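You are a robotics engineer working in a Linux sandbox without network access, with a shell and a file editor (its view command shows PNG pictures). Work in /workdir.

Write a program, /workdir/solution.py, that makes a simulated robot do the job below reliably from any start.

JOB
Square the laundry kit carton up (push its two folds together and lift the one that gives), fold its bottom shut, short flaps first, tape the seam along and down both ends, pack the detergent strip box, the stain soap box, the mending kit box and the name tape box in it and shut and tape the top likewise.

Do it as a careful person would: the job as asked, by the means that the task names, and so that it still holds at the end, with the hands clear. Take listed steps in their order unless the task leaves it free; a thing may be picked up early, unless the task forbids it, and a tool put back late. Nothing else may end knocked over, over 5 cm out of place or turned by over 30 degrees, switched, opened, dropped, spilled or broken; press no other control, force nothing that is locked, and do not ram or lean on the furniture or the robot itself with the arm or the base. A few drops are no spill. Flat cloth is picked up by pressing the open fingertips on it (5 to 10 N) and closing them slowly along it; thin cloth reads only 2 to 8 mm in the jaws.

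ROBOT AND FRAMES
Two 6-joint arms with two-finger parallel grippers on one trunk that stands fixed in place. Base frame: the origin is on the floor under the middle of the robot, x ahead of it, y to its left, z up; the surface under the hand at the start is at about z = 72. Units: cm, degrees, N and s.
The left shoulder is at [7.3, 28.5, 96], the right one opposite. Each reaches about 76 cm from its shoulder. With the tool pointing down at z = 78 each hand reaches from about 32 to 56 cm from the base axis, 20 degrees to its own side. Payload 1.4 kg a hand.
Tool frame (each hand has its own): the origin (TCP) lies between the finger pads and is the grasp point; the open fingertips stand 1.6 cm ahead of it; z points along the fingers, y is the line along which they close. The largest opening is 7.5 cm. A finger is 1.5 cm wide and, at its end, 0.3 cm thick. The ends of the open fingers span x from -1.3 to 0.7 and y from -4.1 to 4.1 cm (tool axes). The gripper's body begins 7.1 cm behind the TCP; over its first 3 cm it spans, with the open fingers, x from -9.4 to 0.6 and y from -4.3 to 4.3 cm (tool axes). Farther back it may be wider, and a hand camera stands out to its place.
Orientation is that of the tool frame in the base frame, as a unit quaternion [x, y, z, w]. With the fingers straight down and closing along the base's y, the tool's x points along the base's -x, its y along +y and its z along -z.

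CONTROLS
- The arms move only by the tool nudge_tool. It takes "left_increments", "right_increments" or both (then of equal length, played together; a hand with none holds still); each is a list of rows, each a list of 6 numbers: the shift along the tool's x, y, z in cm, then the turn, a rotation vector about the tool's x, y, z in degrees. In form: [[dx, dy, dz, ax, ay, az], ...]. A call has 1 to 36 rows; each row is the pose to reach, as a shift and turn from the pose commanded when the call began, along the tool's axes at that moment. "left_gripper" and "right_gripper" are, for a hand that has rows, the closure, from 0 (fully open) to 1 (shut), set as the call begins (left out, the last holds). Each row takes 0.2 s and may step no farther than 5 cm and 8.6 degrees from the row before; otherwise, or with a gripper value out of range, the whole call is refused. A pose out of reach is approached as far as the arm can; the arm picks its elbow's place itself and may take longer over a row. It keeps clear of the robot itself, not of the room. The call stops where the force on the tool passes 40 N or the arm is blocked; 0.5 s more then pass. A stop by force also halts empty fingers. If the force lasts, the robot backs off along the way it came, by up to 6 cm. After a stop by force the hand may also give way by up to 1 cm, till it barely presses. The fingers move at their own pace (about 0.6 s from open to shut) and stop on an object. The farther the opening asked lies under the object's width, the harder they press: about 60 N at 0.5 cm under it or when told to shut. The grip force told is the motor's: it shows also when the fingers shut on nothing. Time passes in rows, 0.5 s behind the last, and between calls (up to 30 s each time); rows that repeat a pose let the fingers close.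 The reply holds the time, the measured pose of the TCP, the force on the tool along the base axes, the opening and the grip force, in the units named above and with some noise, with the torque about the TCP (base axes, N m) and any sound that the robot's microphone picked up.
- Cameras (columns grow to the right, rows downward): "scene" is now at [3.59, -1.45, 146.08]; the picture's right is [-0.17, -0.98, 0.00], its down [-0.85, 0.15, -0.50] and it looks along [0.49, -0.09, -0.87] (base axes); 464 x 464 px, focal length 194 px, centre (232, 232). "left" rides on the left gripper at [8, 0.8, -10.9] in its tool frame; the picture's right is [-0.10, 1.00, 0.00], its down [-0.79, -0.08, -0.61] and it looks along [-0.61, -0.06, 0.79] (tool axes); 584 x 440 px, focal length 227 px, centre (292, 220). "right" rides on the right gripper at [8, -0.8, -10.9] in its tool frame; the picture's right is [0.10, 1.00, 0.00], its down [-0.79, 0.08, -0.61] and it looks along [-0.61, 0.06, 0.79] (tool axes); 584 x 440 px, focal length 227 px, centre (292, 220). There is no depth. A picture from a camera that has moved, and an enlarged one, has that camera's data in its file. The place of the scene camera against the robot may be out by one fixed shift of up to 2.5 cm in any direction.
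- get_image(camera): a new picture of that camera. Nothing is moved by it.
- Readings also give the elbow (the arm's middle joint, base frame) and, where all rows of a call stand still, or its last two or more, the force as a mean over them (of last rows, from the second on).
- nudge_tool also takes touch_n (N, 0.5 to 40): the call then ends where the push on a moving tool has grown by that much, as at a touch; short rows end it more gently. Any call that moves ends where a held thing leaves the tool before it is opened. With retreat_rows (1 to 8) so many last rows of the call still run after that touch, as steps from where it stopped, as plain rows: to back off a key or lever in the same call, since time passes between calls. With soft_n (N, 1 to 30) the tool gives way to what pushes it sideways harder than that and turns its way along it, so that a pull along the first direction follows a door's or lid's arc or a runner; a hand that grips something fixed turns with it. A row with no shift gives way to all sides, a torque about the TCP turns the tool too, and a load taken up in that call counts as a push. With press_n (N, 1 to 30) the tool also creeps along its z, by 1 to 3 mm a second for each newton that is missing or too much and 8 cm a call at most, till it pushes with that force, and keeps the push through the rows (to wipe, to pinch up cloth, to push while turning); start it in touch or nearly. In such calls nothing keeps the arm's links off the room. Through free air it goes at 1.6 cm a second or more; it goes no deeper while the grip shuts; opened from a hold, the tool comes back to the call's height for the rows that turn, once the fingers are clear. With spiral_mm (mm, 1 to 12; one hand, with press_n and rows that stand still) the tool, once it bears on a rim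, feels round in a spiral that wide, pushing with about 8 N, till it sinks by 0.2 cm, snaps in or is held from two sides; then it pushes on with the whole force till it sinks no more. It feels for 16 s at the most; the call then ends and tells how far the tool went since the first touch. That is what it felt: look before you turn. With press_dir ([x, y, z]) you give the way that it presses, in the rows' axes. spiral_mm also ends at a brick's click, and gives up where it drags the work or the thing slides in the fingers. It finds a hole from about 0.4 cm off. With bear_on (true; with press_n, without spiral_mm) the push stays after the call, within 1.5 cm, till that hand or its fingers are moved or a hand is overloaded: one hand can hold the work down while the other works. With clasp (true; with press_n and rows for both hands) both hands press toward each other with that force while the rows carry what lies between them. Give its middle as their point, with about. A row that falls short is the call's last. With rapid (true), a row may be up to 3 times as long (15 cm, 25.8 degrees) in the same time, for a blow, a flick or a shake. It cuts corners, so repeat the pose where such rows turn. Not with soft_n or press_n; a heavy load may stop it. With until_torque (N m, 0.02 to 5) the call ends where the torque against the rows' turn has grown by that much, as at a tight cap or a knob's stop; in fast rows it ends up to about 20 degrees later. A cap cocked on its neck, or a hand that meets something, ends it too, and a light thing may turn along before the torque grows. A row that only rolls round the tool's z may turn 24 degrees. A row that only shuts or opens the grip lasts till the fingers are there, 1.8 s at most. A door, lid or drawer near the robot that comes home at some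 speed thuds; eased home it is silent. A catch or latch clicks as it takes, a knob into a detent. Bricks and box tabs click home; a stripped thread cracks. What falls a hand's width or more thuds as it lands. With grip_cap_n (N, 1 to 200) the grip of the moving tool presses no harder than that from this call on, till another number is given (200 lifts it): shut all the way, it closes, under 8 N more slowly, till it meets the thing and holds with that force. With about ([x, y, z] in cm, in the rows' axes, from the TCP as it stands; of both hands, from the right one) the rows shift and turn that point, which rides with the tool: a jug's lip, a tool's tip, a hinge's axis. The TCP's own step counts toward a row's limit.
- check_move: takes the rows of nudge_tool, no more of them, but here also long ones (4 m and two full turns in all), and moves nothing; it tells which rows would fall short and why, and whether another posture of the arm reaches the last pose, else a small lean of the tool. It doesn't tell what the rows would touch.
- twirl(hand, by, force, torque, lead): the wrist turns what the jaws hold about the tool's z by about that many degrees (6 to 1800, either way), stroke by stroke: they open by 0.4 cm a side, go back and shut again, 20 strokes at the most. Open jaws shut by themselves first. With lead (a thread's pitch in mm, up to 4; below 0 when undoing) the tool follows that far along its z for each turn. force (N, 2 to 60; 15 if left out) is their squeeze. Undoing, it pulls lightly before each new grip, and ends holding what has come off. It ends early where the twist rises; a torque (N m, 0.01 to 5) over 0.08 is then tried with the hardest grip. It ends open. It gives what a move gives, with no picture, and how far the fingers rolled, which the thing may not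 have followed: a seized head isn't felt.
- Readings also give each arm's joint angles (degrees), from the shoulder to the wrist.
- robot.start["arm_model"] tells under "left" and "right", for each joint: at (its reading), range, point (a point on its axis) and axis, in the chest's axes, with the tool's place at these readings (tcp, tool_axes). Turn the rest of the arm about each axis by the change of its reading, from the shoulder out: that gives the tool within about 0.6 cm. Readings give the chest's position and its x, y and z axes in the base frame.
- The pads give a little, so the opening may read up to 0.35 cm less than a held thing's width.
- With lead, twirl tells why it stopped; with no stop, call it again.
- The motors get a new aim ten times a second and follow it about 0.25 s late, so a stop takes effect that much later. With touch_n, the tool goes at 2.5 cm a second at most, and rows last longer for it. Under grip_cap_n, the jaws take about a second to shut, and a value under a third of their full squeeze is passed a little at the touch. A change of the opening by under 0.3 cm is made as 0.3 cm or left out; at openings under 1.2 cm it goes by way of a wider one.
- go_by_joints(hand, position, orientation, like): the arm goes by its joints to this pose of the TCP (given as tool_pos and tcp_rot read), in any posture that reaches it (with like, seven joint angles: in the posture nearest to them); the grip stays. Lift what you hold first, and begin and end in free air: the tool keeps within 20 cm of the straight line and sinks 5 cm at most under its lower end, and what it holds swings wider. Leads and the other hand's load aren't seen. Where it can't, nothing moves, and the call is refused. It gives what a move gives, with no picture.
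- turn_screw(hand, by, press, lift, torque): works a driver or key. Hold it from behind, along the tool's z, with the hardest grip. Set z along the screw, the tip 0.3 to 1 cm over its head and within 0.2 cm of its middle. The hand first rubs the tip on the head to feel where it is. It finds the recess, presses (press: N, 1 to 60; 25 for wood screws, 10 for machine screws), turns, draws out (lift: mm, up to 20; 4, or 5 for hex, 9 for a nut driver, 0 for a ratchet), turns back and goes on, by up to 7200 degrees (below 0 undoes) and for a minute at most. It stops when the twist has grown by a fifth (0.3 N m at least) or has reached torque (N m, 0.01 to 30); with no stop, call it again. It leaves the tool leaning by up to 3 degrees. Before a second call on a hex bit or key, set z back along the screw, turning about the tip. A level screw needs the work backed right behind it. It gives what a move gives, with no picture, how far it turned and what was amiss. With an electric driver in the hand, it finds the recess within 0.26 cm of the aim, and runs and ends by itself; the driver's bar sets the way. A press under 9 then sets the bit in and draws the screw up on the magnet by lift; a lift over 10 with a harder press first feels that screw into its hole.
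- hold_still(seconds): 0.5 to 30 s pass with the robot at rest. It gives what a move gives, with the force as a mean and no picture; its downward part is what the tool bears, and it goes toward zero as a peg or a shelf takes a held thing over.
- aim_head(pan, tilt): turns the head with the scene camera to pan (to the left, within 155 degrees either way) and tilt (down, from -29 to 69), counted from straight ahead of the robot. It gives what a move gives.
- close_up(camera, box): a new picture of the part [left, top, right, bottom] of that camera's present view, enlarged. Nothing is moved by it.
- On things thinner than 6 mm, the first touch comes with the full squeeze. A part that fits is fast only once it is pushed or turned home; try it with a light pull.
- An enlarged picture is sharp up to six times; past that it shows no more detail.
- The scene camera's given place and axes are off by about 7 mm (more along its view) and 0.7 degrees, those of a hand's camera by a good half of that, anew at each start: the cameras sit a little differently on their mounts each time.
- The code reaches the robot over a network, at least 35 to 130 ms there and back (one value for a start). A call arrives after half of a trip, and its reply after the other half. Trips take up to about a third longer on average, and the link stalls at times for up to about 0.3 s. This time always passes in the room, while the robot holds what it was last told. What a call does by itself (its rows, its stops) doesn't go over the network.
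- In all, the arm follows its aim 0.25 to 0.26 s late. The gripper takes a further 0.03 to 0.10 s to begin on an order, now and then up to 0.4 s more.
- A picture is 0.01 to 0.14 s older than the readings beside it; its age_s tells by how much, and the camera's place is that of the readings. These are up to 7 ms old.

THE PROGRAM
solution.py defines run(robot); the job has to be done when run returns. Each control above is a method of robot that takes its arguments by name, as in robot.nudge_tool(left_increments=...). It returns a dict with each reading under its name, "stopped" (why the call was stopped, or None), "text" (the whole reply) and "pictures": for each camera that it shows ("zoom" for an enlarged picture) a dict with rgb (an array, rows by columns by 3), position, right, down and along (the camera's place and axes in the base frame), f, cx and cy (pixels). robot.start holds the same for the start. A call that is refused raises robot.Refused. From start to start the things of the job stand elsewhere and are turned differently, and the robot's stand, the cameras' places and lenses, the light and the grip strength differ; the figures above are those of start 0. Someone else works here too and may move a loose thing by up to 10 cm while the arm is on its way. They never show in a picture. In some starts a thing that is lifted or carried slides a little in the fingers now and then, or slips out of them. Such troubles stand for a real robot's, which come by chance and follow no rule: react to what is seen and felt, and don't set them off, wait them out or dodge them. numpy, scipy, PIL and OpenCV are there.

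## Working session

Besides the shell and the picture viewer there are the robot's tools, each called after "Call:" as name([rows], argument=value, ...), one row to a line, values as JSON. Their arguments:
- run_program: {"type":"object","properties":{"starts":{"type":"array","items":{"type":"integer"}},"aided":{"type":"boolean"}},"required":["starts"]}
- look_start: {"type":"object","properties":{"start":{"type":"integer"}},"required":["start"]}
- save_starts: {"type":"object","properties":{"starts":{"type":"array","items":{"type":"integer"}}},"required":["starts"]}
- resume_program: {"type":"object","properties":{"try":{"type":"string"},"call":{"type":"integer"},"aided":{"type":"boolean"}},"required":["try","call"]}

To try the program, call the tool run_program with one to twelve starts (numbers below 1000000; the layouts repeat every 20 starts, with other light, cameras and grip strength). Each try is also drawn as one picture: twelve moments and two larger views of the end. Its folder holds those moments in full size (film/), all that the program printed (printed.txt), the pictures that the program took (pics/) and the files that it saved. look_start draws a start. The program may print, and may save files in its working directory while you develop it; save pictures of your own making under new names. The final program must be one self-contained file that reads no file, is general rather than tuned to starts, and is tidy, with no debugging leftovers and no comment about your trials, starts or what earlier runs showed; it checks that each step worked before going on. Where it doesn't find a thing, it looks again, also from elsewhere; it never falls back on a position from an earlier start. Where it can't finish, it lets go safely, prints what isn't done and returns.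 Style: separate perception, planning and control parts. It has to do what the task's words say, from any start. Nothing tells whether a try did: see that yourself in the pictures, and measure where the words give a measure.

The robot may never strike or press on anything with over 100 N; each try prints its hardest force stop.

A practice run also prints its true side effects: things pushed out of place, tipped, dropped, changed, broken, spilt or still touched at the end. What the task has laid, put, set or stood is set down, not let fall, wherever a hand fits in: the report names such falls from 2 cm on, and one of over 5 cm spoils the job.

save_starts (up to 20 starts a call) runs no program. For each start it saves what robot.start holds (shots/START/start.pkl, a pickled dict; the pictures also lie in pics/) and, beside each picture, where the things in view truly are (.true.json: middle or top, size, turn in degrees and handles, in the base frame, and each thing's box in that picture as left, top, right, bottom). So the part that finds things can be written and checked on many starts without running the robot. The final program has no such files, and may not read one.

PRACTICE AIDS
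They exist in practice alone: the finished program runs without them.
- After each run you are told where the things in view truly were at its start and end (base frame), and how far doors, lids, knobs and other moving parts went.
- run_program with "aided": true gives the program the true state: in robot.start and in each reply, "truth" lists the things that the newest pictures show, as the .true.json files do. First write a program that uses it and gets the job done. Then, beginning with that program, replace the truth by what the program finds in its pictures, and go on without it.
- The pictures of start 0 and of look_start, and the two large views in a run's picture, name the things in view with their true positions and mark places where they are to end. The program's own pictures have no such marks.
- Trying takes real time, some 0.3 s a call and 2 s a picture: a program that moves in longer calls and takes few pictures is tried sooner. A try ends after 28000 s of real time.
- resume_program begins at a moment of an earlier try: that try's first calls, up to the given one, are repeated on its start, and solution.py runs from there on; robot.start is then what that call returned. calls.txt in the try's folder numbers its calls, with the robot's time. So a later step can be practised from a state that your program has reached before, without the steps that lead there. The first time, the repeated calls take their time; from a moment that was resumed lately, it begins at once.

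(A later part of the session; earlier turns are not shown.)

```bash
cd /workdir; cat lib/d_room.py lib/h_turn.py
```

```text
# ======================================================================================
# Planning: free space and routes
# ======================================================================================

class Block:
    """An obstacle: a box with a pose and half sizes."""

    def __init__(self, T, half):
        self.T, self.back, self.half = T, inv(T), np.asarray(half, float)

    def distance(self, balls):
        d = np.abs(apply(self.back, balls[..., :3])) - self.half
        outside = np.sqrt((np.maximum(d, 0) ** 2).sum(-1))
        return (outside + np.minimum(d.max(-1), 0) - balls[..., 3]).min(-1)


class Cluster:
    """An obstacle made of balls."""

    def __init__(self, balls):
        self.balls = balls

    def distance(self, balls):
        p, q = balls[..., :3], self.balls[:, :3]
        d = np.sqrt(np.maximum((p * p).sum(-1)[..., None] + (q * q).sum(-1) - 2 * p @ q.T, 0))
        return ((d - self.balls[:, 3]).min(-1) - balls[..., 3]).min(-1)


def apart(a, b):
    """The least distance between two sets of balls, posture by posture."""
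    d = np.linalg.norm(a[..., :, None, :3] - b[..., None, :, :3], axis=-1)
    return (d - a[..., :, None, 3] - b[..., None, :, 3]).min((-1, -2))


PLATFORM = Block(pose(p=[3, 0, 82.5]), [12.6, 43.6, 3.1])
MAST = Block(pose(p=[0, 0, 120]), [4, 4, 31])


def fences(board, margin=0.0):
    """The arms stay over the board: clear of the walls off its ends and of what stands behind it.

    A margin keeps them farther off the walls; one below zero lets them reach that much farther behind the board."""
    slope = pose(rot(Y, 17), [19.5 - min(margin, 0), 0, 0]) @ pose(p=[20, 0, 10])
    return [Block(board @ pose(p=[0, y, 30]), [150, 50 + max(margin, 0), 100]) for y in (106, -106)] + [Block(board @ slope, [20, 34, 18])]


def room(kin, q, opening=0.0, avoid=(), touch=(), load=None):
    """For postures, the least of: cm to any obstacle, and fifths of the degrees to a joint limit or to the wrist's dead point.

    The fingers' ends and the load may meet the board and what is named in `touch`."""
    balls = kin.balls(q, opening, load)
    bulk = balls[..., FINGER_ENDS:balls.shape[-2] - (0 if load is None else len(load)), :]
    limits = np.minimum(kin.margin(q), 70 - np.abs(np.nan_to_num(q)[..., 4] - kin.STRAIGHT[4]))
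    least = np.minimum(limits / 5, (bulk[..., 2] - bulk[..., 3]).min(-1) - BOARD_Z + 1)
    least = np.minimum(least, Cluster(np.array([[*kin.base, z, 6.0] for z in (88, 92, 96)])).distance(balls[..., :HAND_BALLS + 4, :]))
    for obstacle in (PLATFORM, MAST, *avoid):
        least = np.minimum(least, obstacle.distance(balls))
    for obstacle in touch:
        least = np.minimum(least, obstacle.distance(bulk) + 1)
    return least


def route(kin, start, goal, opening, avoid, load=None, over=None, wanted=3.0):
    """Postures through which an arm gets from start to goal in straight lines of its joints, and the room left.

    A load is kept near the point `over`, where it could be fetched if it slipped."""
    ends = room(kin, np.array([start, goal]), opening, avoid, load=load)
    reach = np.array([0.7, 0.6, 0.5, 0.35, 0.35, 0.2])

    def rate(ways, steps):
        s = np.linspace(0, 1, steps + 1)[1:, None]
        q = np.concatenate([ways[:, i, None] * (1 - s) + ways[:, i + 1, None] * s for i in range(ways.shape[1] - 1)], 1)
        away = [np.linalg.norm((q - end) * reach, axis=-1) for end in (start, goal)]
        needed = np.minimum(wanted, np.minimum(*(e - 0.3 + 0.25 * np.maximum(d - 3, 0) for e, d in zip(ends, away))))
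        lack = (needed - room(kin, q, opening, avoid, load=load)).max(1)
        legs = np.linalg.norm(np.diff(ways, axis=1) * reach, axis=-1)
        if over is not None:
            astray = np.linalg.norm((placed(kin.forward(q), load)[..., :3].mean(-2) - over) * (1, 1, 0.4), axis=-1)
            legs = legs * (1 + (astray.reshape(*legs.shape, steps) ** 2).mean(-1) / 60)
        return lack, legs.sum(1)

    best = straight = np.linspace(start, goal, 4)
    (lack,), (length,) = rate(best[None], 10)
    if lack <= 0 and over is None:
        return best[::3], wanted
    chance = np.random.default_rng(0)
    for spread in (0.5, 1.0, 1.0, 1.6, 0, 0) if over is None else (0.5, 1.0, 1.0, 0.6, 0.6, 0.3, 0.3, 0):
        ways = np.tile(best, (60, 1, 1))
        if spread and (lack > 0 or over is not None):
            shake = (chance.normal(size=(60, 1, 6)) + chance.normal(size=(60, 2, 6)) * 0.6) * [14, 16, 16, 20, 14, 22]
            ways[:, 1:3] = np.clip(best[1:3] + shake * spread, kin.range[:, 0] + 16, kin.range[:, 1] - 16)
        else:
            ways += (straight - best) * chance.uniform(size=ways.shape) ** 3
        lacks, lengths = rate(ways, 10)
        costs = np.maximum(lacks, 0) * (60 if over is None else 300) + lengths
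        i = np.argmin(costs)
        if costs[i] < max(lack, 0) * (60 if over is None else 300) + length:
            best, lack, length = ways[i], lacks[i], lengths[i]
    return best, wanted - max(lack, 0)


def variants(*axes):
    """All combinations of some lists of values, each with a cost that grows with how late its values are listed."""
    return [(0.2 * sum(i for i, _ in combination), tuple(value for _, value in combination))
            for combination in itertools.product(*map(enumerate, axes))]


def choose(kin, options, poses_of, opening=0.0, avoid=(), touch=(), load=None, enough=4.0):
    """Options (cost, choice) with their merit and postures, best first; merit is the room left less the cost."""
    q = kin.solve(np.array([poses_of(*choice) for _, choice in options]))
    merit = np.full(len(options), -99.0)
    able = kin.margin(q).min(1) > -10
    if able.any():
        merit[able] = np.minimum(room(kin, q[able], opening, avoid, touch, load).min(1), enough)
    order = np.argsort(np.array([cost for cost, _ in options]) - merit)
    return [(merit[i] - options[i][0], merit[i], options[i][1], q[i]) for i in order]


def choose_pair(kins, ranked, opening=0.0, keep=14):
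    """Of both hands' ranked options, the two that leave the most room, also to each other."""
    heads = [[(merit, left, choice, kin.balls(q, opening)) for merit, left, choice, q in options[:keep]]
             for kin, options in zip(kins, ranked)]
    pairs = []
    for a, b in itertools.product(*heads):
        free = apart(a[3], b[3]).min() - 0.5
        pairs.append((min(a[0], b[0], free) + 0.2 * (a[0] + b[0]) + 0.4 * min(free, 3.0), min(a[1], b[1], free), a[2], b[2]))
    return max(pairs, key=lambda pair: pair[0])[1:]


def vantages(kin, mount, lens, points, avoid, near=22.0, far=42.0, steep=60.0):
    """Postures from which a hand's camera sees some points, and how good each is; `lens` is a view of that camera."""
    chance, n = np.random.default_rng(1), 9000
    azimuth, roll = chance.uniform(0, 2 * np.pi, (2, n, 1))
    rise, distance = np.radians(chance.uniform(30, 89, (n, 1))), chance.uniform(near, far, (n, 1))
    ray = np.hstack([np.cos(azimuth) * np.cos(rise), np.sin(azimuth) * np.cos(rise), -np.sin(rise)])
    side = unit(np.cross(ray, Z))
    side = side * np.cos(roll) + np.cross(ray, side) * np.sin(roll)
    T = np.tile(np.eye(4), (n, 1, 1))
    T[:, :3, :3] = np.stack([np.cross(side, ray), side, ray], -1) @ Rotation.from_rotvec(Y * chance.uniform(0.2, 0.45, (n, 1))).as_matrix()
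    T[:, :3, 3] = points.mean(0) - ray * distance - T[:, :3, :3] @ mount[:3, 3]
    q = kin.solve(T)
    able = np.flatnonzero(kin.margin(q) > 10)
    able = able[room(kin, q[able], OPEN, avoid) > 2] if len(able) else able
    seen = np.array([np.mean(lens.look_up(lens.clear, lens.project(points, eye)) *
                             ~hidden(eye[:3, 3], points, PLATFORM.T[None], PLATFORM.half[None] + 1)) for eye in T[able] @ mount])
    merit = 10 * seen - 0.05 * np.abs(np.degrees(rise[able, 0]) - steep) - 0.04 * distance[able, 0]
    return q[able], merit + (np.minimum(room(kin, q[able], OPEN, avoid), 4.5) if len(able) else 0)


class Pinch:
    """One of two fingertips that carry the carton between them.

    `stages` lists the carton's motion so far and the hand's turn (a rotation vector), which it follows in part.
    The wall rises `height` above the fingertip, and the hand comes and goes `clear` cm out from it."""

    def __init__(self, arm, point, normal, stages, height, clear):
        self.arm, self.point, self.normal, self.stages, self.height, self.clear = arm, point, normal, stages, height, clear
        self.toward = heading(-stages[len(stages) // 2][0][:3, :3] @ normal)
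        self.azimuth = heading(point - [*arm.kin.base, 0])

    def pose(self, yaw, lean, veer, share, stage=0, out=0.0, up=0.0, force=0.0):
        motion, turn = self.stages[stage]
        normal = motion[:3, :3] @ self.normal
        R = spun(share * turn * Z) @ spun(turn * (1, 1, 0)) @ leant(self.azimuth + yaw, lean, self.toward + veer)
        T = tip_at(R, apply(motion, self.point) + normal * (bulge(R, -normal, self.height) + out) + up * Z)
        return self.arm.kin.straining(T, -force * normal) if force else T

    def task(self, leans, veers, shares):
        options, last = [], len(self.stages) - 1
        for cost, choice in variants((0, 30, -30, 60, -60, 90, -90), leans, veers, shares):
            off = [apply(self.pose(*choice, k), TIP) - apply(self.stages[k][0], self.point) for k in (0, last)]
            options.append((0.5 * cost + 2.5 * max(0.0, np.linalg.norm(off, axis=1).max() - 0.9), choice))
        return options, lambda *c: [self.pose(*c, 0, self.clear, 5), *(self.pose(*c, k, 0, 0, 7) for k in range(0, last + 1, 2)),
                                    self.pose(*c, last, self.clear, 5)]


HANGING = 35.0  # the tube's tilt when it hangs from a hinge of its roof


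class Turning(Squaring):
    """Moving the carton about, standing it up and turning it over."""

    def clearance(self, carton, but=()):
        """How far a carton would be from the other things, the platform and from overhanging the board."""
        T, half = carton.bounds()
        grid = np.array(list(itertools.product(np.linspace(-1, 1, 7), np.linspace(-1, 1, 7), (-0.95, -0.3, 0.4, 1))))
        balls = np.column_stack([apply(T, grid * half), np.zeros(len(grid))])
        over = np.abs(apply(inv(self.board.foot), balls[:, :3])[:, 0]).max() - 16.5
        return min(5.0 - over, *(obstacle.distance(balls) for obstacle in [PLATFORM, *self.obstacles([self.carton, *but])]))

    def spinning_room(self, place, but=()):
        return min(self.clearance(Carton(*place, yaw, 'stilts'), but) for yaw in range(0, 180, 30))

    def strain(self, place):
        """The cost of working at a place: for being off the best one, and far from the left shoulder."""
        return 0.12 * np.linalg.norm((place - WORK_PLACE) * (2, 1)) + 0.6 * max(0.0, math.dist(place, self.left.kin.base) - 53)

    def place_merit(self, place, but=()):
        return min(self.spinning_room(place, but), 3.0) - self.strain(place)

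    def work_place(self, but=()):
        """Where the carton is worked on: within reach of both arms, with room to spin it."""
        places = apply(self.board.foot, [[x, y, 0] for x in np.arange(-6, 3.1, 1.5) for y in np.arange(-10, 12.6, 2.5)])[:, :2]
        return max(sorted(places, key=self.strain)[:40], key=lambda place: self.place_merit(place, but))

    def leftward(self, point):
        """The direction in which two hands best face each other across a point."""
        return unit(unit([*(self.left.kin.base - point[:2]), 0]) - unit([*(self.right.kin.base - point[:2]), 0]))

    def plan_carry(self, points, stages, height, *options):
        """The room left, and both hands' pinches with their choices, for taking two opposite points through stages."""
        normal = unit(points[0] - points[1])
        way = 1 if (stages[len(stages) // 2][0][:3, :3] @ normal) @ self.leftward(points.mean(0)) > 0 else -1
        flare = max(0.0, *(-self.carton[name] for name in Carton.UPPER))
        pinches = [Pinch(arm, point, sign * normal, stages, height, 3 + 0.7 * FLAP * sin(flare))
                   for arm, point, sign in zip(self.arms.values(), points[::way], (way, -way))]
        left, *choices = self.rank_both(*(pinch.task(*options) for pinch in pinches), but=[self.carton])
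        return left, pinches, choices

    def carry(self, pinches, choices, squeeze):
        """Close two fingertips on the carton, take it through their stages and let go."""
        def poses(*where):
            return [pinch.pose(*choice, *where) for pinch, choice in zip(pinches, choices)]

        last, clear = len(pinches[0].stages) - 1, pinches[0].clear
        self.go_both(*poses(0, clear, 5), 0.0)
        self.confirm(self.carton)
        self.move(*poses(0, clear - 0.5), speed=10)
        self.servo(*poses(0, 0.8), tries=1, speed=6)
        asked = squeeze
        for attempt in range(4):
            self.move(*poses(0, 0, 0, asked), speed=4, hold=3)
            felt = np.mean([pinch.arm.force @ pinch.normal for pinch in pinches])
            print('  pinch', round(asked, 1), round(felt, 1), round(np.linalg.norm(self.left.tip - self.right.tip), 1))
            if felt > 0.8 * squeeze or attempt == 3 or self.carton.limp:
                break
            asked += min(squeeze - felt + 1, 0.55 * squeeze)
        ways = zip(*(poses(k, 0, 0, asked) for k in range(1, last + 1)))
        if self.move(*map(list, ways), speed=6, spin=22, hold=2):
            away = unit(self.left.tip - self.right.tip)
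            self.move(*([shifted(arm.pose, 3 * arm.way * away + up * Z) for up in (0, 5)] for arm in self.arms.values()), speed=8)
        else:
            self.move(*poses(last, clear - 1.5), speed=4)
            self.move(*poses(last, clear, 5), speed=12)

    def plan_shift(self, start, goal):
        """The best plan for carrying the standing carton from start to goal."""
        turn, plans = goal['yaw'] - start['yaw'], []
        stages = [(level(*(start.foot[:2, 3] * (1 - s) + goal.foot[:2, 3] * s), start['yaw'] + turn * s, BOARD_Z + up) @ inv(start.foot),
                   Z * turn * (s - 0.5)) for s, up in zip((0, 0.02, 0.25, 0.5, 0.75, 0.98, 1), (0, 0.7, 0.7, 0.7, 0.7, 0.7, 0))]
        rise = start.bounds()[1][2] * 2 - start.rim
        skew = start.limp * (np.clip(0.6 - 0.025 * turn, 0, 1.5) - 7.5 * cos(start['spread']))  # this diagonal keeps the walls square
        for axis in (0, 1):
            normal = start.foot[:3, axis]
            if abs(stages[3][0][:3, :3] @ normal @ self.leftward(goal.foot[:3, 3])) > 0.45:
                points = start.foot[:3, 3] + (start.rim - 3) * Z + np.outer((1, -1), normal * HALF[axis] + skew * start.foot[:3, 1 - axis])
                plans.append(self.plan_carry(points, stages, 3 + rise, (38, 28, 50), (0, 30, -30), (0.6, 0.9, 0.3)))
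        return max(plans, key=lambda plan: plan[0], default=(-99, None, None))

    def shift_to(self, x, y, yaw, within=(2.5, 9.0)):
        """Carry the standing carton to a place, stage by stage; True if it had to be moved.

        `yaw` less the present one is the whole turn."""
        for tries in range(7):
            start = self.carton
            turn = yaw - start['yaw']
            if math.dist((x, y), (start['x'], start['y'])) < within[0] and abs(turn) < within[1]:
                return tries > 0
            part = turn / math.ceil(max(abs(turn), 1) / 100)
            steps = [((x, y), 1), ((x, y), 0.7), ((x, y), 0.45)] + [(self.work_place(), share) for share in (1, 0.7, 0.45, 0.2)]
            for place, share in steps:
                step = start.changed(x=place[0], y=place[1], yaw=start['yaw'] + share * part, spread=90)
                left, pinches, choices = self.plan_shift(start, step)
                if left > 0:
                    break
            else:
                raise Failed('the hands cannot shift the carton')
            self.carry(pinches, choices, 5.0 if self.packets else 9.0)
            self.find_carton(step, 5, 20)
        raise Upset('the carton does not get to its place')

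    def plan_tipping(self, toward, place, turn, pinch, reach, height, roll=56.0):
        """A plan for tipping the carton toward a heading so that it ends at a place, turned a little.

        It tips about the foot edge `reach` ahead of its middle; `pinch` is how far ahead of that middle and how high
        the short walls are held, and `height` how high its middle stands."""
        start = level(self.carton['x'], self.carton['y'], toward, BOARD_Z)
        edge, middle, stages = np.array([reach, 0, 0]), np.array([0, 0, height]), []
        down = level(*place, toward + turn, BOARD_Z) @ pose(p=[-height, 0, 0])
        landing = apply(down, rot(Y, roll) @ (middle - edge))
        for angle, s, up in ((0, 0, 0), (0.15 * roll, 0.1, 0.6), (0.4 * roll, 0.3, 1), (0.7 * roll, 0.6, 1), (roll, 1, 1),
                             (roll, 1, -0.2), (0.7 * roll + 27, 1, -0.3), (0.35 * roll + 58, 1, -0.3), (90, 1, -0.1)):
            R = rot(Z, toward + turn * s) @ rot(Y, angle)
            foot = down[:3, 3] if s == 1 else apply(start, middle) * (1 - s) + landing * s - R @ (middle - edge)
            motion = pose(R, [*foot[:2], BOARD_Z + up]) @ pose(p=-edge) @ inv(start)
            stages.append((motion, R[:, 1] * (min(angle, roll) - roll / 2) + Z * turn * (s - 0.5)))
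        points = apply(start, [[pinch[0], side * HALF[0], pinch[1]] for side in (1, -1)])
        return self.plan_carry(points, stages, 12, (55, 45, 65, 35), (0, 20, -20, 40, -40), (0.6,))

    def turn_over(self, place):
        """Tip the carton from its stilts onto a long wall, and on to its shut end."""
        lower, upper = dict.fromkeys(Carton.LOWER, 90), dict.fromkeys(Carton.UPPER, 90)
        for _ in range(4):
            if self.carton.stance == 'upright':
                return
            if self.carton.stance == 'stilts':
                self.shift_to(*place, self.carton['yaw'] + wrapped(heading(self.leftward(place)) - self.carton['yaw'], 180), (5, 15))
                ways, tipping = (self.carton['yaw'] - 90, self.carton['yaw'] + 90), ((-5, 14), HALF[1], WALL + FLAP)
            else:
                ways, tipping = (self.carton['yaw'] - 90,), ((-3.3, 8), WALL + PLY, HALF[1])
            turn = np.clip(wrapped(heading(self.leftward(place)) - self.carton['yaw'], 180), -20, 20)
            plans = {toward: self.plan_tipping(toward, place, turn, *tipping) for toward in ways}
            toward = max(plans, key=lambda toward: plans[toward][0])
            print('  tip', {round(k): round(v[0], 1) for k, v in plans.items()})
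            if plans[toward][0] < -0.5:
                raise Failed('the hands cannot tip the carton')
            self.carry(*plans[toward][1:], 9.0)
            yaw = toward + turn + 90
            stances = [Carton(*place, yaw, 'lying', **upper), Carton(*place, yaw, 'upright', **lower), Carton(*place, yaw, 'stilts', **upper)]
            self.find_carton(stances.pop(self.carton.stance == 'lying'), 9, 20, stances)
        if self.carton.stance != 'upright':
            raise Upset('the carton has not turned over')

    def raising(self, place, toward):
        """The poses of the lying tube's middle as it is lifted by its near end, swung round and pivoted upright."""
        lying, reach = self.carton, WALL + FLAP

        def tilted(edge, yaw, tilt, up=0.0):
            return level(*edge, yaw, BOARD_Z + up) @ pose(rot(Y, tilt)) @ pose(p=[-reach, 0, HALF[1]])

        yaw, edge = lying['yaw'] - 90, place - HALF[1] * rot(Z, toward)[:2, 0]
        start = tilted(lying.foot[:2, 3] + reach * rot(Z, yaw)[:2, 0], yaw, 0)
        hanging, stages = tilted(edge, toward, HANGING, 1.5), [start]
        for s, tilt, up in ((0, 16, 0), (0, HANGING, 1.5), (0.33, HANGING, 1.5), (0.67, HANGING, 1.5)):
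            T = tilted((0, 0), yaw + wrapped(toward - yaw) * s, tilt, up)
            T[:2, 3] = start[:2, 3] * (1 - s) + hanging[:2, 3] * s
            stages.append(T)
        return stages + [hanging] + [tilted(edge, toward, tilt) for tilt in np.linspace(HANGING, 90, 7)]

    def stand_up(self, place):
        """Take the lying tube by the roof's near flap, let it hang, and pivot it upright on its far end."""
        lying, plans = self.carton, []
        aims = [(toward, *(place + share * (lying.foot[:2, 3] - place) + (ahead, 0))) for share, ahead in ((0, 0), (0.8, 0), (0.8, 3))
                for toward in (-80, -72, -90, 70, 80)]
        stages = {aim: self.raising(np.array(aim[1:]), aim[0]) for aim in aims}
        hull = np.array(list(itertools.product(np.linspace(-1, 1, 9), np.linspace(-1, 1, 5), (-1, 1)))) * [WALL + FLAP, *HALF]
        hulls = {aim: np.column_stack([np.vstack([apply(T, hull) for T in way]), np.zeros(len(way) * len(hull))]) for aim, way in stages.items()}
        free = {aim: min(obstacle.distance(balls[len(hull):]) for obstacle in [PLATFORM, *self.obstacles([lying])]) for aim, balls in hulls.items()}
        costs = {aim: max(0.0, 2 - free[aim]) + 0.1 * (i % 5) + 1.0 * (i > 4) for i, aim in enumerate(aims)}

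        def way(along, veer, roll, bend, aim):
            z, y = rot(Z, veer) @ X, Z * roll
            grip = pose(np.column_stack([np.cross(y, z), y, z]), [-WALL - FLAP + 2.4, along, HALF[1] - PLY])
            start, bends = stages[aim][0], [bend, bend - 6] + [24] * 5 + [22, 20, 17, 14, 11, 8]
            bent = start @ shifted(turned(grip, Y, bend, grip[:3, 3]), 0.8 * Z)
            held = [T @ turned(grip, Y, angle, [-WALL, 0, HALF[1]]) for T, angle in zip(stages[aim], bends)]
            return [shifted(bent, -3.2 * start[:3, 0] + 3.5 * Z), shifted(bent, -2.3 * start[:3, 0]), bent, *held, shifted(held[-1], 4 * Z)]

        for side, arm in self.arms.items():
            options = variants(np.array([3, 0, 5.5, -3]) * arm.way, np.array([35, 50, 20, 62, 0]) * -arm.way, (1, -1), (30, 37, 44))
            options = [(0.5 * cost + 0.03 * choice[3] + costs[aim], (*choice, aim)) for cost, choice in options for aim in sorted(aims, key=costs.get)[:8]]
            plans.append((*self.ranked(side, options, way, 5.0, but=[lying])[0][:3], side))
        _, left, choice, side = max(plans, key=lambda plan: plan[0])
        print('  stand', side, round(left, 1), np.array(choice[:4]), np.round(choice[4]), round(free[choice[4]], 1))
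        if left < -1.5:
            raise Failed('no hand can stand the carton up')
        arm, poses = self.arms[side], way(*choice)
        self.make_way(self.other(side).side, np.vstack([*arm.kin.balls(arm.kin.solve(np.array(poses)), OPEN), hulls[choice[4]][::3]]))
        self.go(side, poses[0], 5.0)
        self.confirm(lying)
        self.reach(**{side: poses[1:3]}, speed=8)
        self.move(**{side: poses[3]}, speed=3, grip={side: 0.0}, hold=2)
        self.move(**{side: poses[4:9]}, speed=8, spin=25, hold=3)
        self.move(**{side: shifted(poses[9], -2.5 * Z)}, speed=1.5, touch_n=4)
        low = np.clip(arm.aim[2, 3] - poses[9][2, 3], -2.5, 1.0) - 0.15
        self.move(**{side: [shifted(T, low * Z * k) for T, k in zip(poses[10:-1], (1, 1, 0.9, 0.7, 0.4, 0))]}, speed=5)
        self.move(**{side: shifted(arm.aim, -2 * Z)}, speed=2, touch_n=4)
        self.move(**{side: arm.aim}, grip={side: 4.0}, hold=3)
        self.move(**{side: shifted(arm.aim, 7 * Z)}, speed=10)
        toward, x, y = choice[4]
        self.find_carton(Carton(x, y, toward - 90, 'stilts'), 9, 20, [lying, lying.changed(x=x, y=y, yaw=toward + 90)])
        if self.carton.stance == 'lying':
            raise Upset('the carton has fallen back')
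```

```bash
cd /workdir; cat lib/k_pack.py lib/m_job.py
```

```text
class Packing(Taping):
    """Putting the packets into the carton: two rows and two layers, toward its far end."""
    FLOOR, SQUEEZE = 0.76, 14.0
    SLOTS = {'detergent strip box': (3.9, 0.0), 'stain soap box': (-4.0, 0.0),  # aside of the seam, and over the floor
             'mending kit box': (3.0, 2.8), 'name tape box': (-3.0, 3.0)}

    @staticmethod
    def hand_on(packet, off, lean, tilt=0.0):
        """The hand's pose in a packet's frame, its fingertips `off` ahead of the middle."""
        return tip_at(tool_down(0, lean, tilt), [off, 0, max(0.65, 2 * packet.half[2] - 1.9) + 0.7 * packet.half[1] * sin(abs(tilt))])

    @classmethod
    def hand_over(cls, packet, hold, up):
        """The hand's pose on its way down to a packet, which is as slanted as the hand is tilted."""
        return packet.foot @ shifted(cls.hand_on(packet, *hold), rot(X, hold[2]) @ Z * up)

    @staticmethod
    def gape(packet):
        return min(OPEN, 2 * packet.half[1] + 2.2)

    def picks(self, side, packet, leans, tilts, stiff=0.1):
        """The ranked ways (flip, off, lean, tilt) for a hand to take a packet; `stiff` is the cost of a degree of tilt."""
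        def way(flip, *hold):
            return [self.hand_over(packet.changed(yaw=packet['yaw'] + flip), hold, up) for up in (0, 3, 6)]

        options = [(abs(off) * 0.2 + abs(tilt) * stiff, (flip, off, lean, tilt))
                   for flip, off, lean, tilt in itertools.product((0, 180), (0, 1.3, -1.3, -2.6), leans, tilts)]
        return self.ranked(side, options, way, self.gape(packet), but=[packet])

    def stowing(self, carton, packet, off, lean, tilt, along):
        """The hand's poses from over the carton down to the packet's place in it."""
        aside, layer = self.SLOTS[packet.name]
        S, floor = shifted(self.seam(carton), -carton.rim * Z), self.FLOOR + layer
        way = []
        for share, height, pitch in ((0.3, 19.3, 10), (0.3, 14.5, 3), (0.5, 10.5, 0), (1, floor + 3.8, 0), (1, floor, 0)):
            R = rot(X, math.copysign(tilt, aside)) @ rot(Y, -pitch)
            lift = packet.half[1] * sin(tilt) + packet.half[0] * sin(pitch)
            way.append(S @ pose(R, [along, aside * share, height + lift]) @ self.hand_on(packet, off, lean))
        return way

    def stows(self, side, carton, packet):
        """The ranked ways (off, lean, tilt, along) for a hand to put a packet in."""
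        T, half = carton.parts()
        options = [(0.25 * abs(along - 2.3) + 0.03 * tilt, (off, lean, tilt, along)) for off, lean, tilt, along in
                   itertools.product((0, 1.3, -1.3, -2.6), (0, 6, 12, 18, 24), (8, 13, 18), np.arange(1.4, 4.0, 0.8))]
        return self.ranked(side, options, lambda *c: self.stowing(carton, packet, *c), 2 * packet.half[1] + 0.3, but=[self.carton, packet],
                           touch=[Block(T[i], half[i]) for i in range(8)])

    def plan_packing(self, side, packet):
        """The merit, the room left, and a pick and a stow that go together."""
        best = {}
        for stow in self.stows(side, self.carton, packet)[::-1]:
            best[stow[2][:2]] = stow
        pairs = [(min(pick[1] + 1, stow[1]) + 0.3 * (pick[0] + stow[0]) - 0.08 * abs(pick[2][2] - lean), min(pick[1], stow[1]), pick[2], stow[2])
                 for pick in self.picks(side, packet, range(-6, 34, 6), (0, 7, -7))
                 for (off, lean), stow in best.items() if off == pick[2][1] and abs(pick[2][2] - lean) <= 12]
        return max(pairs, key=lambda pair: pair[0])

    def packer(self, middle):
        """The hand that is nearer to the packets and to the carton's place."""
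        places = np.array([middle] + [packet.foot[:2, 3] for packet in self.packets.values()])
        return min(self.arms, key=lambda side: np.linalg.norm(places - self.arms[side].kin.base, axis=1).sum())

    def packing_spot(self):
        """The hand that packs, and the carton where that hand reaches into it and past it best."""
        middle, plans = self.work_place(), []
        flared = self.carton.changed(**dict(zip(Carton.UPPER, (-28, -15) * 2)))
        side = self.packer(middle)
        if side == 'left':
            places = [(middle[0] + x, middle[1] + y, yaw) for x, y, yaw in itertools.product((-1, 1.5), (3, 0, 6), (-28, -34, -22))]
        else:
            places = [(*apply(self.board.foot, [-1.5, y, 0])[:2], self.board['yaw'] + turn) for y in (0.5, 2) for turn in (6, 12)]
        for x, y, yaw in places:
            spot = flared.changed(x=x, y=y, yaw=yaw)
            rooms = [self.stows(side, spot, Packet(0, 0, 0, name))[0][1] for name in list(Packet.KINDS)[:2]]
            plans.append((min(*rooms, 2.0) + min(self.clearance(spot), 3.0) - 0.001 * len(plans), side, spot))
        return max(plans, key=lambda plan: plan[0])[1:]

    def find_packet(self, name):
        """Find a packet near where it was last known, whichever side of it is up; None if it is not there."""
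        last, views = self.packets[name], []
        others = self.loose([last])
        for attempt in range(4):
            side = min(self.arms, key=lambda side: np.linalg.norm(self.arms[side].kin.base - last.foot[:2, 3]) + 8 * (side == 'right'))
            points = apply(last.foot, CORNERS * (last.half + np.array([1, 1, 0]) * (5 + 4 * attempt)))
            taken = [view.posture for view in views if view.camera == side]
            fresh = self.look_from(side, points, unlike=taken, near=22 + 4 * attempt, far=36 + 5 * attempt), self.overview(points, 6 + 5 * attempt)
            views, fits = views[-2:] + [view for view in fresh if view is not None], []
            for up in (2, 1, 0):
                fits.append(fitted(Packet(last['x'], last['y'], last['yaw'], name, up), views, 12 + 7 * attempt, 90, others))
                if fits[0][1] > 0.62:
                    break
            found, rating = max(fits, key=lambda fit: fit[1])
            if rating > 0.55 - 0.05 * attempt:
                self.packets[name] = found
                return found
        return None

    def lies_inside(self, side, name):
        """Whether a hand's camera, held over the carton, sees a packet's colour through its opening."""
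        S = self.seam()
        options = variants((15, 25, 5, 35), (2, 0, 4), (11, 9.5, 13))

        def over(lean, along, up):
            return [S @ tip_at(tool_down(0, lean), [along, 0, up])]

        self.go(side, *over(*self.plan(side, options, over, -1.5, opening=OPEN, but=[self.carton])), OPEN, hold=2)
        view = self.view(side)
        opening = view.project(apply(S, [[x, y, 0] for x in np.arange(-10, 10, 0.3) for y in np.arange(-6.6, 6.7, 0.3)]))
        print('  inside', *[f'{100 * view.look_up(view.colour((c,)) * view.clear, opening).mean():.1f}' for _, c in Packet.KINDS.values()])
        return view.look_up(view.colour(Packet.KINDS[name][1:]) * view.clear, opening).mean() > 0.012

    def topple_packet(self, packet):
        """Push a packet that stands on edge over onto its face, toward where there is room."""
        def crowded(toward):
            landing = np.array([[*apply(packet.foot, [0, toward * packet.half[1:].sum(), 1]), packet.half[2]]])
            return max(0.0, 1 - min(other.distance(landing) for other in self.obstacles([packet])))

        self.topple(packet, packet.half[1], 2 * packet.half[2] - 1.0, crowded)

    def clear_work_place(self):
        """Bring the carton within reach, and put the packets aside if they leave it no good place."""
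        if self.carton['spread'] < 10 and self.bring_out():
            for name, packet in list(self.packets.items()):
                if self.crowding(packet, [Block(*self.carton.bounds())]):
                    self.find_packet(name)
        place = self.work_place(self.packets.values())
        if self.place_merit(self.work_place()) > self.place_merit(place, self.packets.values()) - 1.5:
            return
        for name in 2 * list(self.packets)[::-1]:
            if Block(*self.packets[name].bounds()).distance(np.array([[*place, BOARD_Z + 1, 14.0]])) < 0 and self.find_packet(name):
                with contextlib.suppress(Stuck):
                    self.relay(self.packets[name], self.packer(place), place)

    def take(self, side, packet, flip, *hold):
        """Grip a packet gently and lift it."""
        arm, packet = self.arms[side], packet.changed(yaw=packet['yaw'] + flip)
        T, self.packets[packet.name] = self.hand_over(packet, hold, 0), packet
        up = self.hand_over(packet, hold, 1)[:3, 3] - T[:3, 3]
        self.go(side, shifted(T, 5.5 * up), self.gape(packet))
        self.confirm(packet)
        self.servo(**{side: shifted(T, 3.2 * up)}, tries=1, speed=8)
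        self.move(**{side: shifted(arm.aim, -3.2 * up)}, speed=2.5, touch_n=7)
        if arm.tip[2] - apply(T, TIP)[2] < 0.9:
            self.move(**{side: arm.aim}, grip={side: 0.0}, grip_cap_n=self.SQUEEZE, hold=7)
        if abs(arm.width - 2 * packet.half[1]) > 0.7:
            self.release(side, OPEN, shifted(T, 7 * up))
            raise Upset(f'the {packet.name} was not gripped')
        centres = np.linspace(-1, 1, 3)[:, None] * (packet.half[0] - packet.half[1], 0, 0) + packet.half * Z
        arm.held, arm.hold = self.packets.pop(packet.name), inv(packet.foot) @ T
        arm.load = placed(inv(arm.hold), np.column_stack([centres, np.full(3, packet.half[1] + 0.5)]))
        self.move(**{side: shifted(arm.aim, 5 * up)}, speed=8)

    def set_down(self, side, packet):
        T = packet.foot @ self.arms[side].hold
        self.go(side, shifted(T, 4 * Z), speed=18)
        self.move(**{side: shifted(T, -1.5 * Z)}, speed=2.5, touch_n=5)
        self.packets[packet.name] = packet
        self.release(side, self.gape(packet), shifted(self.arms[side].aim, 6 * Z))

    def stow(self, side, packet, choice, short_of):
        """Lower the held packet to its place, or at most `short_of` cm short of it, and let go."""
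        arm, way = self.arms[side], self.stowing(self.carton, packet, *choice)
        self.go(side, way[0], speed=18)
        self.confirm(self.carton)
        self.servo(**{side: way[1]}, tries=1, speed=6)
        lag = arm.aim[:3, 3] - arm.pose[:3, 3]
        self.move(**{side: [shifted(T, lag) for T in way[2:-1] + [shifted(way[-1], -0.8 * Z)]]}, speed=2.5, touch_n=6)
        depth = arm.pose[2, 3] - way[-1][2, 3]
        print('  stow', np.array(choice), 'depth', round(depth, 1))
        rising = [T for T in way[::-1] if T[2, 3] > arm.pose[2, 3] + 1] or [way[0]]
        if depth > short_of:
            self.move(**{side: rising}, speed=8)
            raise Upset(f'something in the carton is in the way of the {packet.name}')
        self.packets[packet.name] = packet.changed(x=self.carton['x'], y=self.carton['y'])
        self.release(side, min(OPEN, arm.width + 1.0), rising)

    def free_spots(self, packet, avoid):
        """Places (cost, packet) on the board to put a packet down, off the gun's end of it."""
        spots = [packet.changed(x=x, y=y, yaw=yaw) for yaw in range(-90, 91, 30) for x, y, _ in
                 apply(self.board.foot, [[x, y, 0] for x in range(-12, 13, 2) for y in range(-12, 41, 2)])]
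        outline = (CORNERS[1::2, None] * packet.half * np.array([[1, 1, 1], [0, 1, 1], [0.5, 0, 1]])).reshape(-1, 3)
        balls = np.array([np.column_stack([apply(spot.foot, outline), np.zeros(len(outline))]) for spot in spots])
        free = np.min([thing.distance(balls) for thing in self.obstacles([packet]) + avoid], 0)
        return [(0.01 * math.dist(spot.foot[:2, 3], packet.foot[:2, 3]) + max(0.0, 3.5 - space), (spot,))
                for spot, space in zip(spots, free) if space > 1.0]

    def relay(self, packet, packer, away_from=None):
        """Move a packet to where the packing hand takes it better, or off a place where the carton will spin."""
        if packet.up != 2:
            return self.topple_packet(packet)
        picks = {(side, option[2][0], option[2][2] // 12): option for side in self.arms
                 for option in self.picks(side, packet, range(-12, 48, 6), (0, 8, -8), 0.05)[::-1] if option[1] > -0.6}
        spinning = [] if away_from is None else [Cluster(np.array([[*away_from, BOARD_Z + 1, 13.5]]))]

        def awkward(there):
            arm = there.foot[:2, 3] - self.arms[packer].kin.base
            return (abs(np.linalg.norm(arm) - 42) + 0.08 * abs(wrapped(there['yaw'] - heading(arm), 180))
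                    + 1.5 * self.crowding(there, self.bodies([packet]) + spinning) + max(0.0, self.farthest(there) - 17))

        if not picks:
            self.packets[packet.name] = self.shove(packet, awkward, (3, 6))
            return

        def merits(side, spots, *hold):
            T = self.hand_on(packet, *hold)
            ranked = self.ranked(side, spots, lambda spot: [spot.foot @ T, shifted(spot.foot @ T, 5 * Z)], self.gape(packet), but=[packet])
            return {spot: merit for merit, _, (spot,), _ in ranked}

        spots = self.free_spots(packet, spinning)
        handy, plans = merits(packer, spots, -1.3, 18), []
        if away_from is not None:
            handy = {spot: 16 - 0.25 * math.dist(spot.foot[:2, 3], self.arms[packer].kin.base) for spot in handy}
        for (side, *_), (merit, _, pick, _) in picks.items():
            for spot, put in merits(side, spots, *pick[1:]).items():
                plans.append((min(merit, put, handy[spot]) + 0.2 * (merit + put) + 0.7 * (side == packer), side, pick, spot))
        best, side, pick, spot = max(plans, key=lambda plan: plan[0])
        print('  relay', packet.name[:5], side, round(best, 1), pick, np.round(list(spot.values.values())))
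        self.take(side, packet, *pick)
        self.set_down(side, spot)

    def pack(self, name, side, spot):
        """Find a packet, bring it nearer if need be, and put it in the carton."""
        self.shift_to(spot['x'], spot['y'], self.carton['yaw'] + wrapped(spot['yaw'] - self.carton['yaw'], 180), (3.5, 10))
        for attempt in range(8):
            near = math.dist(self.packets[name].foot[:2, 3], self.carton.foot[:2, 3]) < 18
            inside = near and self.lies_inside(side, name)
            packet = None if inside else self.find_packet(name)
            if packet is None:
                if not (inside or self.lies_inside(side, name)):
                    raise Failed(f'the {name} is not found')
                del self.packets[name]
                return
            if packet.up != 2:
                self.topple_packet(packet)
                continue
            _, left, pick, stow = self.plan_packing(side, packet)
            print('  pack', name[:5], round(left, 1), pick)
            if left < -0.3 and attempt < 2 or left < -1.5:
                self.relay(packet, side)
            else:
                self.take(side, packet, *pick)
                self.stow(side, packet, stow, min(1.9 + 0.9 * self.upsets, 3.7))
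        raise Failed(f'the {name} is not packed')


# ======================================================================================
# The job
# ======================================================================================

class Job(Packing):
    """The steps in their order, each begun afresh after an upset."""

    def __init__(self, robot):
        super().__init__(robot)
        self.home = None
        self.steps = [('find the things', self.begin),
                      ('clear a place to work', self.clear_work_place),
                      ('square the carton up', self.square_up),
                      ('stand it on its top flaps', self.stand),
                      ('fold the bottom shut', lambda: self.fold_shut(False)),
                      ('tape the bottom', self.tape),
                      ('turn the carton over', lambda: self.turn_over(self.work_place())),
                      ('pack the four boxes', self.fill),
                      ('fold the top shut', lambda: self.fold_shut(True)),
                      ('tape the top', self.tape),
                      ('put the tape gun back', self.finish)]

    def persist(self, step, *arguments):
        upsets = 0
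        for attempt in range(12):
            self.upsets = upsets
            try:
                if attempt:
                    self.let_go()
                    self.find_again()
                return step(*arguments)
            except Upset as upset:
                print(f'{upset}; trying again')
                upsets += not isinstance(upset, Slip)
            if upsets == 6:
                break
        raise Failed('it went wrong too often')

    def let_go(self):
        """Lift the hands, and put what they hold back where they took it."""
        self.move(*(shifted(arm.pose, 5 * Z * (arm.busy or arm.held is not None)) for arm in self.arms.values()), speed=8)
        self.margin = max(self.margin, 0.0)
        for arm in self.arms.values():
            arm.busy, arm.astray = False, True
        for side, arm in self.arms.items():
            thing = arm.held
            if thing is not None and arm.load is not None:
                try:
                    self.lay_gun(thing) if isinstance(thing, Gun) else self.set_down(side, thing)
                except Upset as upset:
                    print(upset)
            if arm.held is not None:
                below = (arm.pose @ inv(arm.hold))[:, 3]
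                if isinstance(thing, Gun):
                    self.gun = Gun(*below[:2], thing['yaw'], Gun.ON_BACK)
                else:
                    self.packets[thing.name] = thing.changed(x=below[0], y=below[1])
                self.release(side, OPEN, arm.aim)

    def find_again(self):
        if self.carton.stance == 'lying' and not self.carton['short+']:
            self.find_tube(self.carton, 10, 20)
        else:
            self.find_carton(self.carton, 8, 20)

    def begin(self):
        self.survey()
        self.home = self.gun.changed()

    def stand(self):
        if self.carton['spread'] < 80:
            self.square_up()
        self.stand_up(self.work_place())

    def tape(self):
        spot = self.taping_spot()
        rack = self.gun_place(spot)
        if self.carton.stance == 'upright':
            rack = self.gun.changed()
        yaw = self.carton['yaw'] + wrapped(spot['yaw'] - self.carton['yaw'], 180)
        print('  tape', round(spot['x']), round(spot['y']), spot['yaw'], np.round(self.taping_room(spot)[0], 1), np.round(list(rack.values.values())))
        for turn in (0, -180):
            self.persist(self.tape_end, spot, yaw + turn, rack)

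    def fill(self):
        side, spot = self.packing_spot()
        print('  fill', side, round(spot['x']), round(spot['y']), spot['yaw'])
        self.persist(self.shift_to, spot['x'], spot['y'], self.carton['yaw'] + wrapped(spot['yaw'] - self.carton['yaw'], 180))
        if self.carton['short+'] > -15:
            self.persist(self.open_wide)
        for name in Packet.KINDS:
            if name in self.packets:
                self.persist(self.pack, name, side, spot)

    def finish(self):
        place = self.resting_place(self.home)
        self.move_gun(place, min(12.0, 27 - gap(place.frame, self.home.frame)[1]))
        self.find_carton(self.carton)
        points = np.vstack([thing.corners() for thing in self.loose()])
        for side in self.arms:
            self.make_way(side, np.column_stack([points, np.zeros(len(points))]), 11)

    def work(self):
        try:
            while self.steps:
                self.persist(self.steps[0][1])
                del self.steps[0]
        except Failed as failure:
            print(f'Stopped: {failure}. Not done: ' + '; '.join(name for name, _ in self.steps) + '.')
            self.let_go()
```

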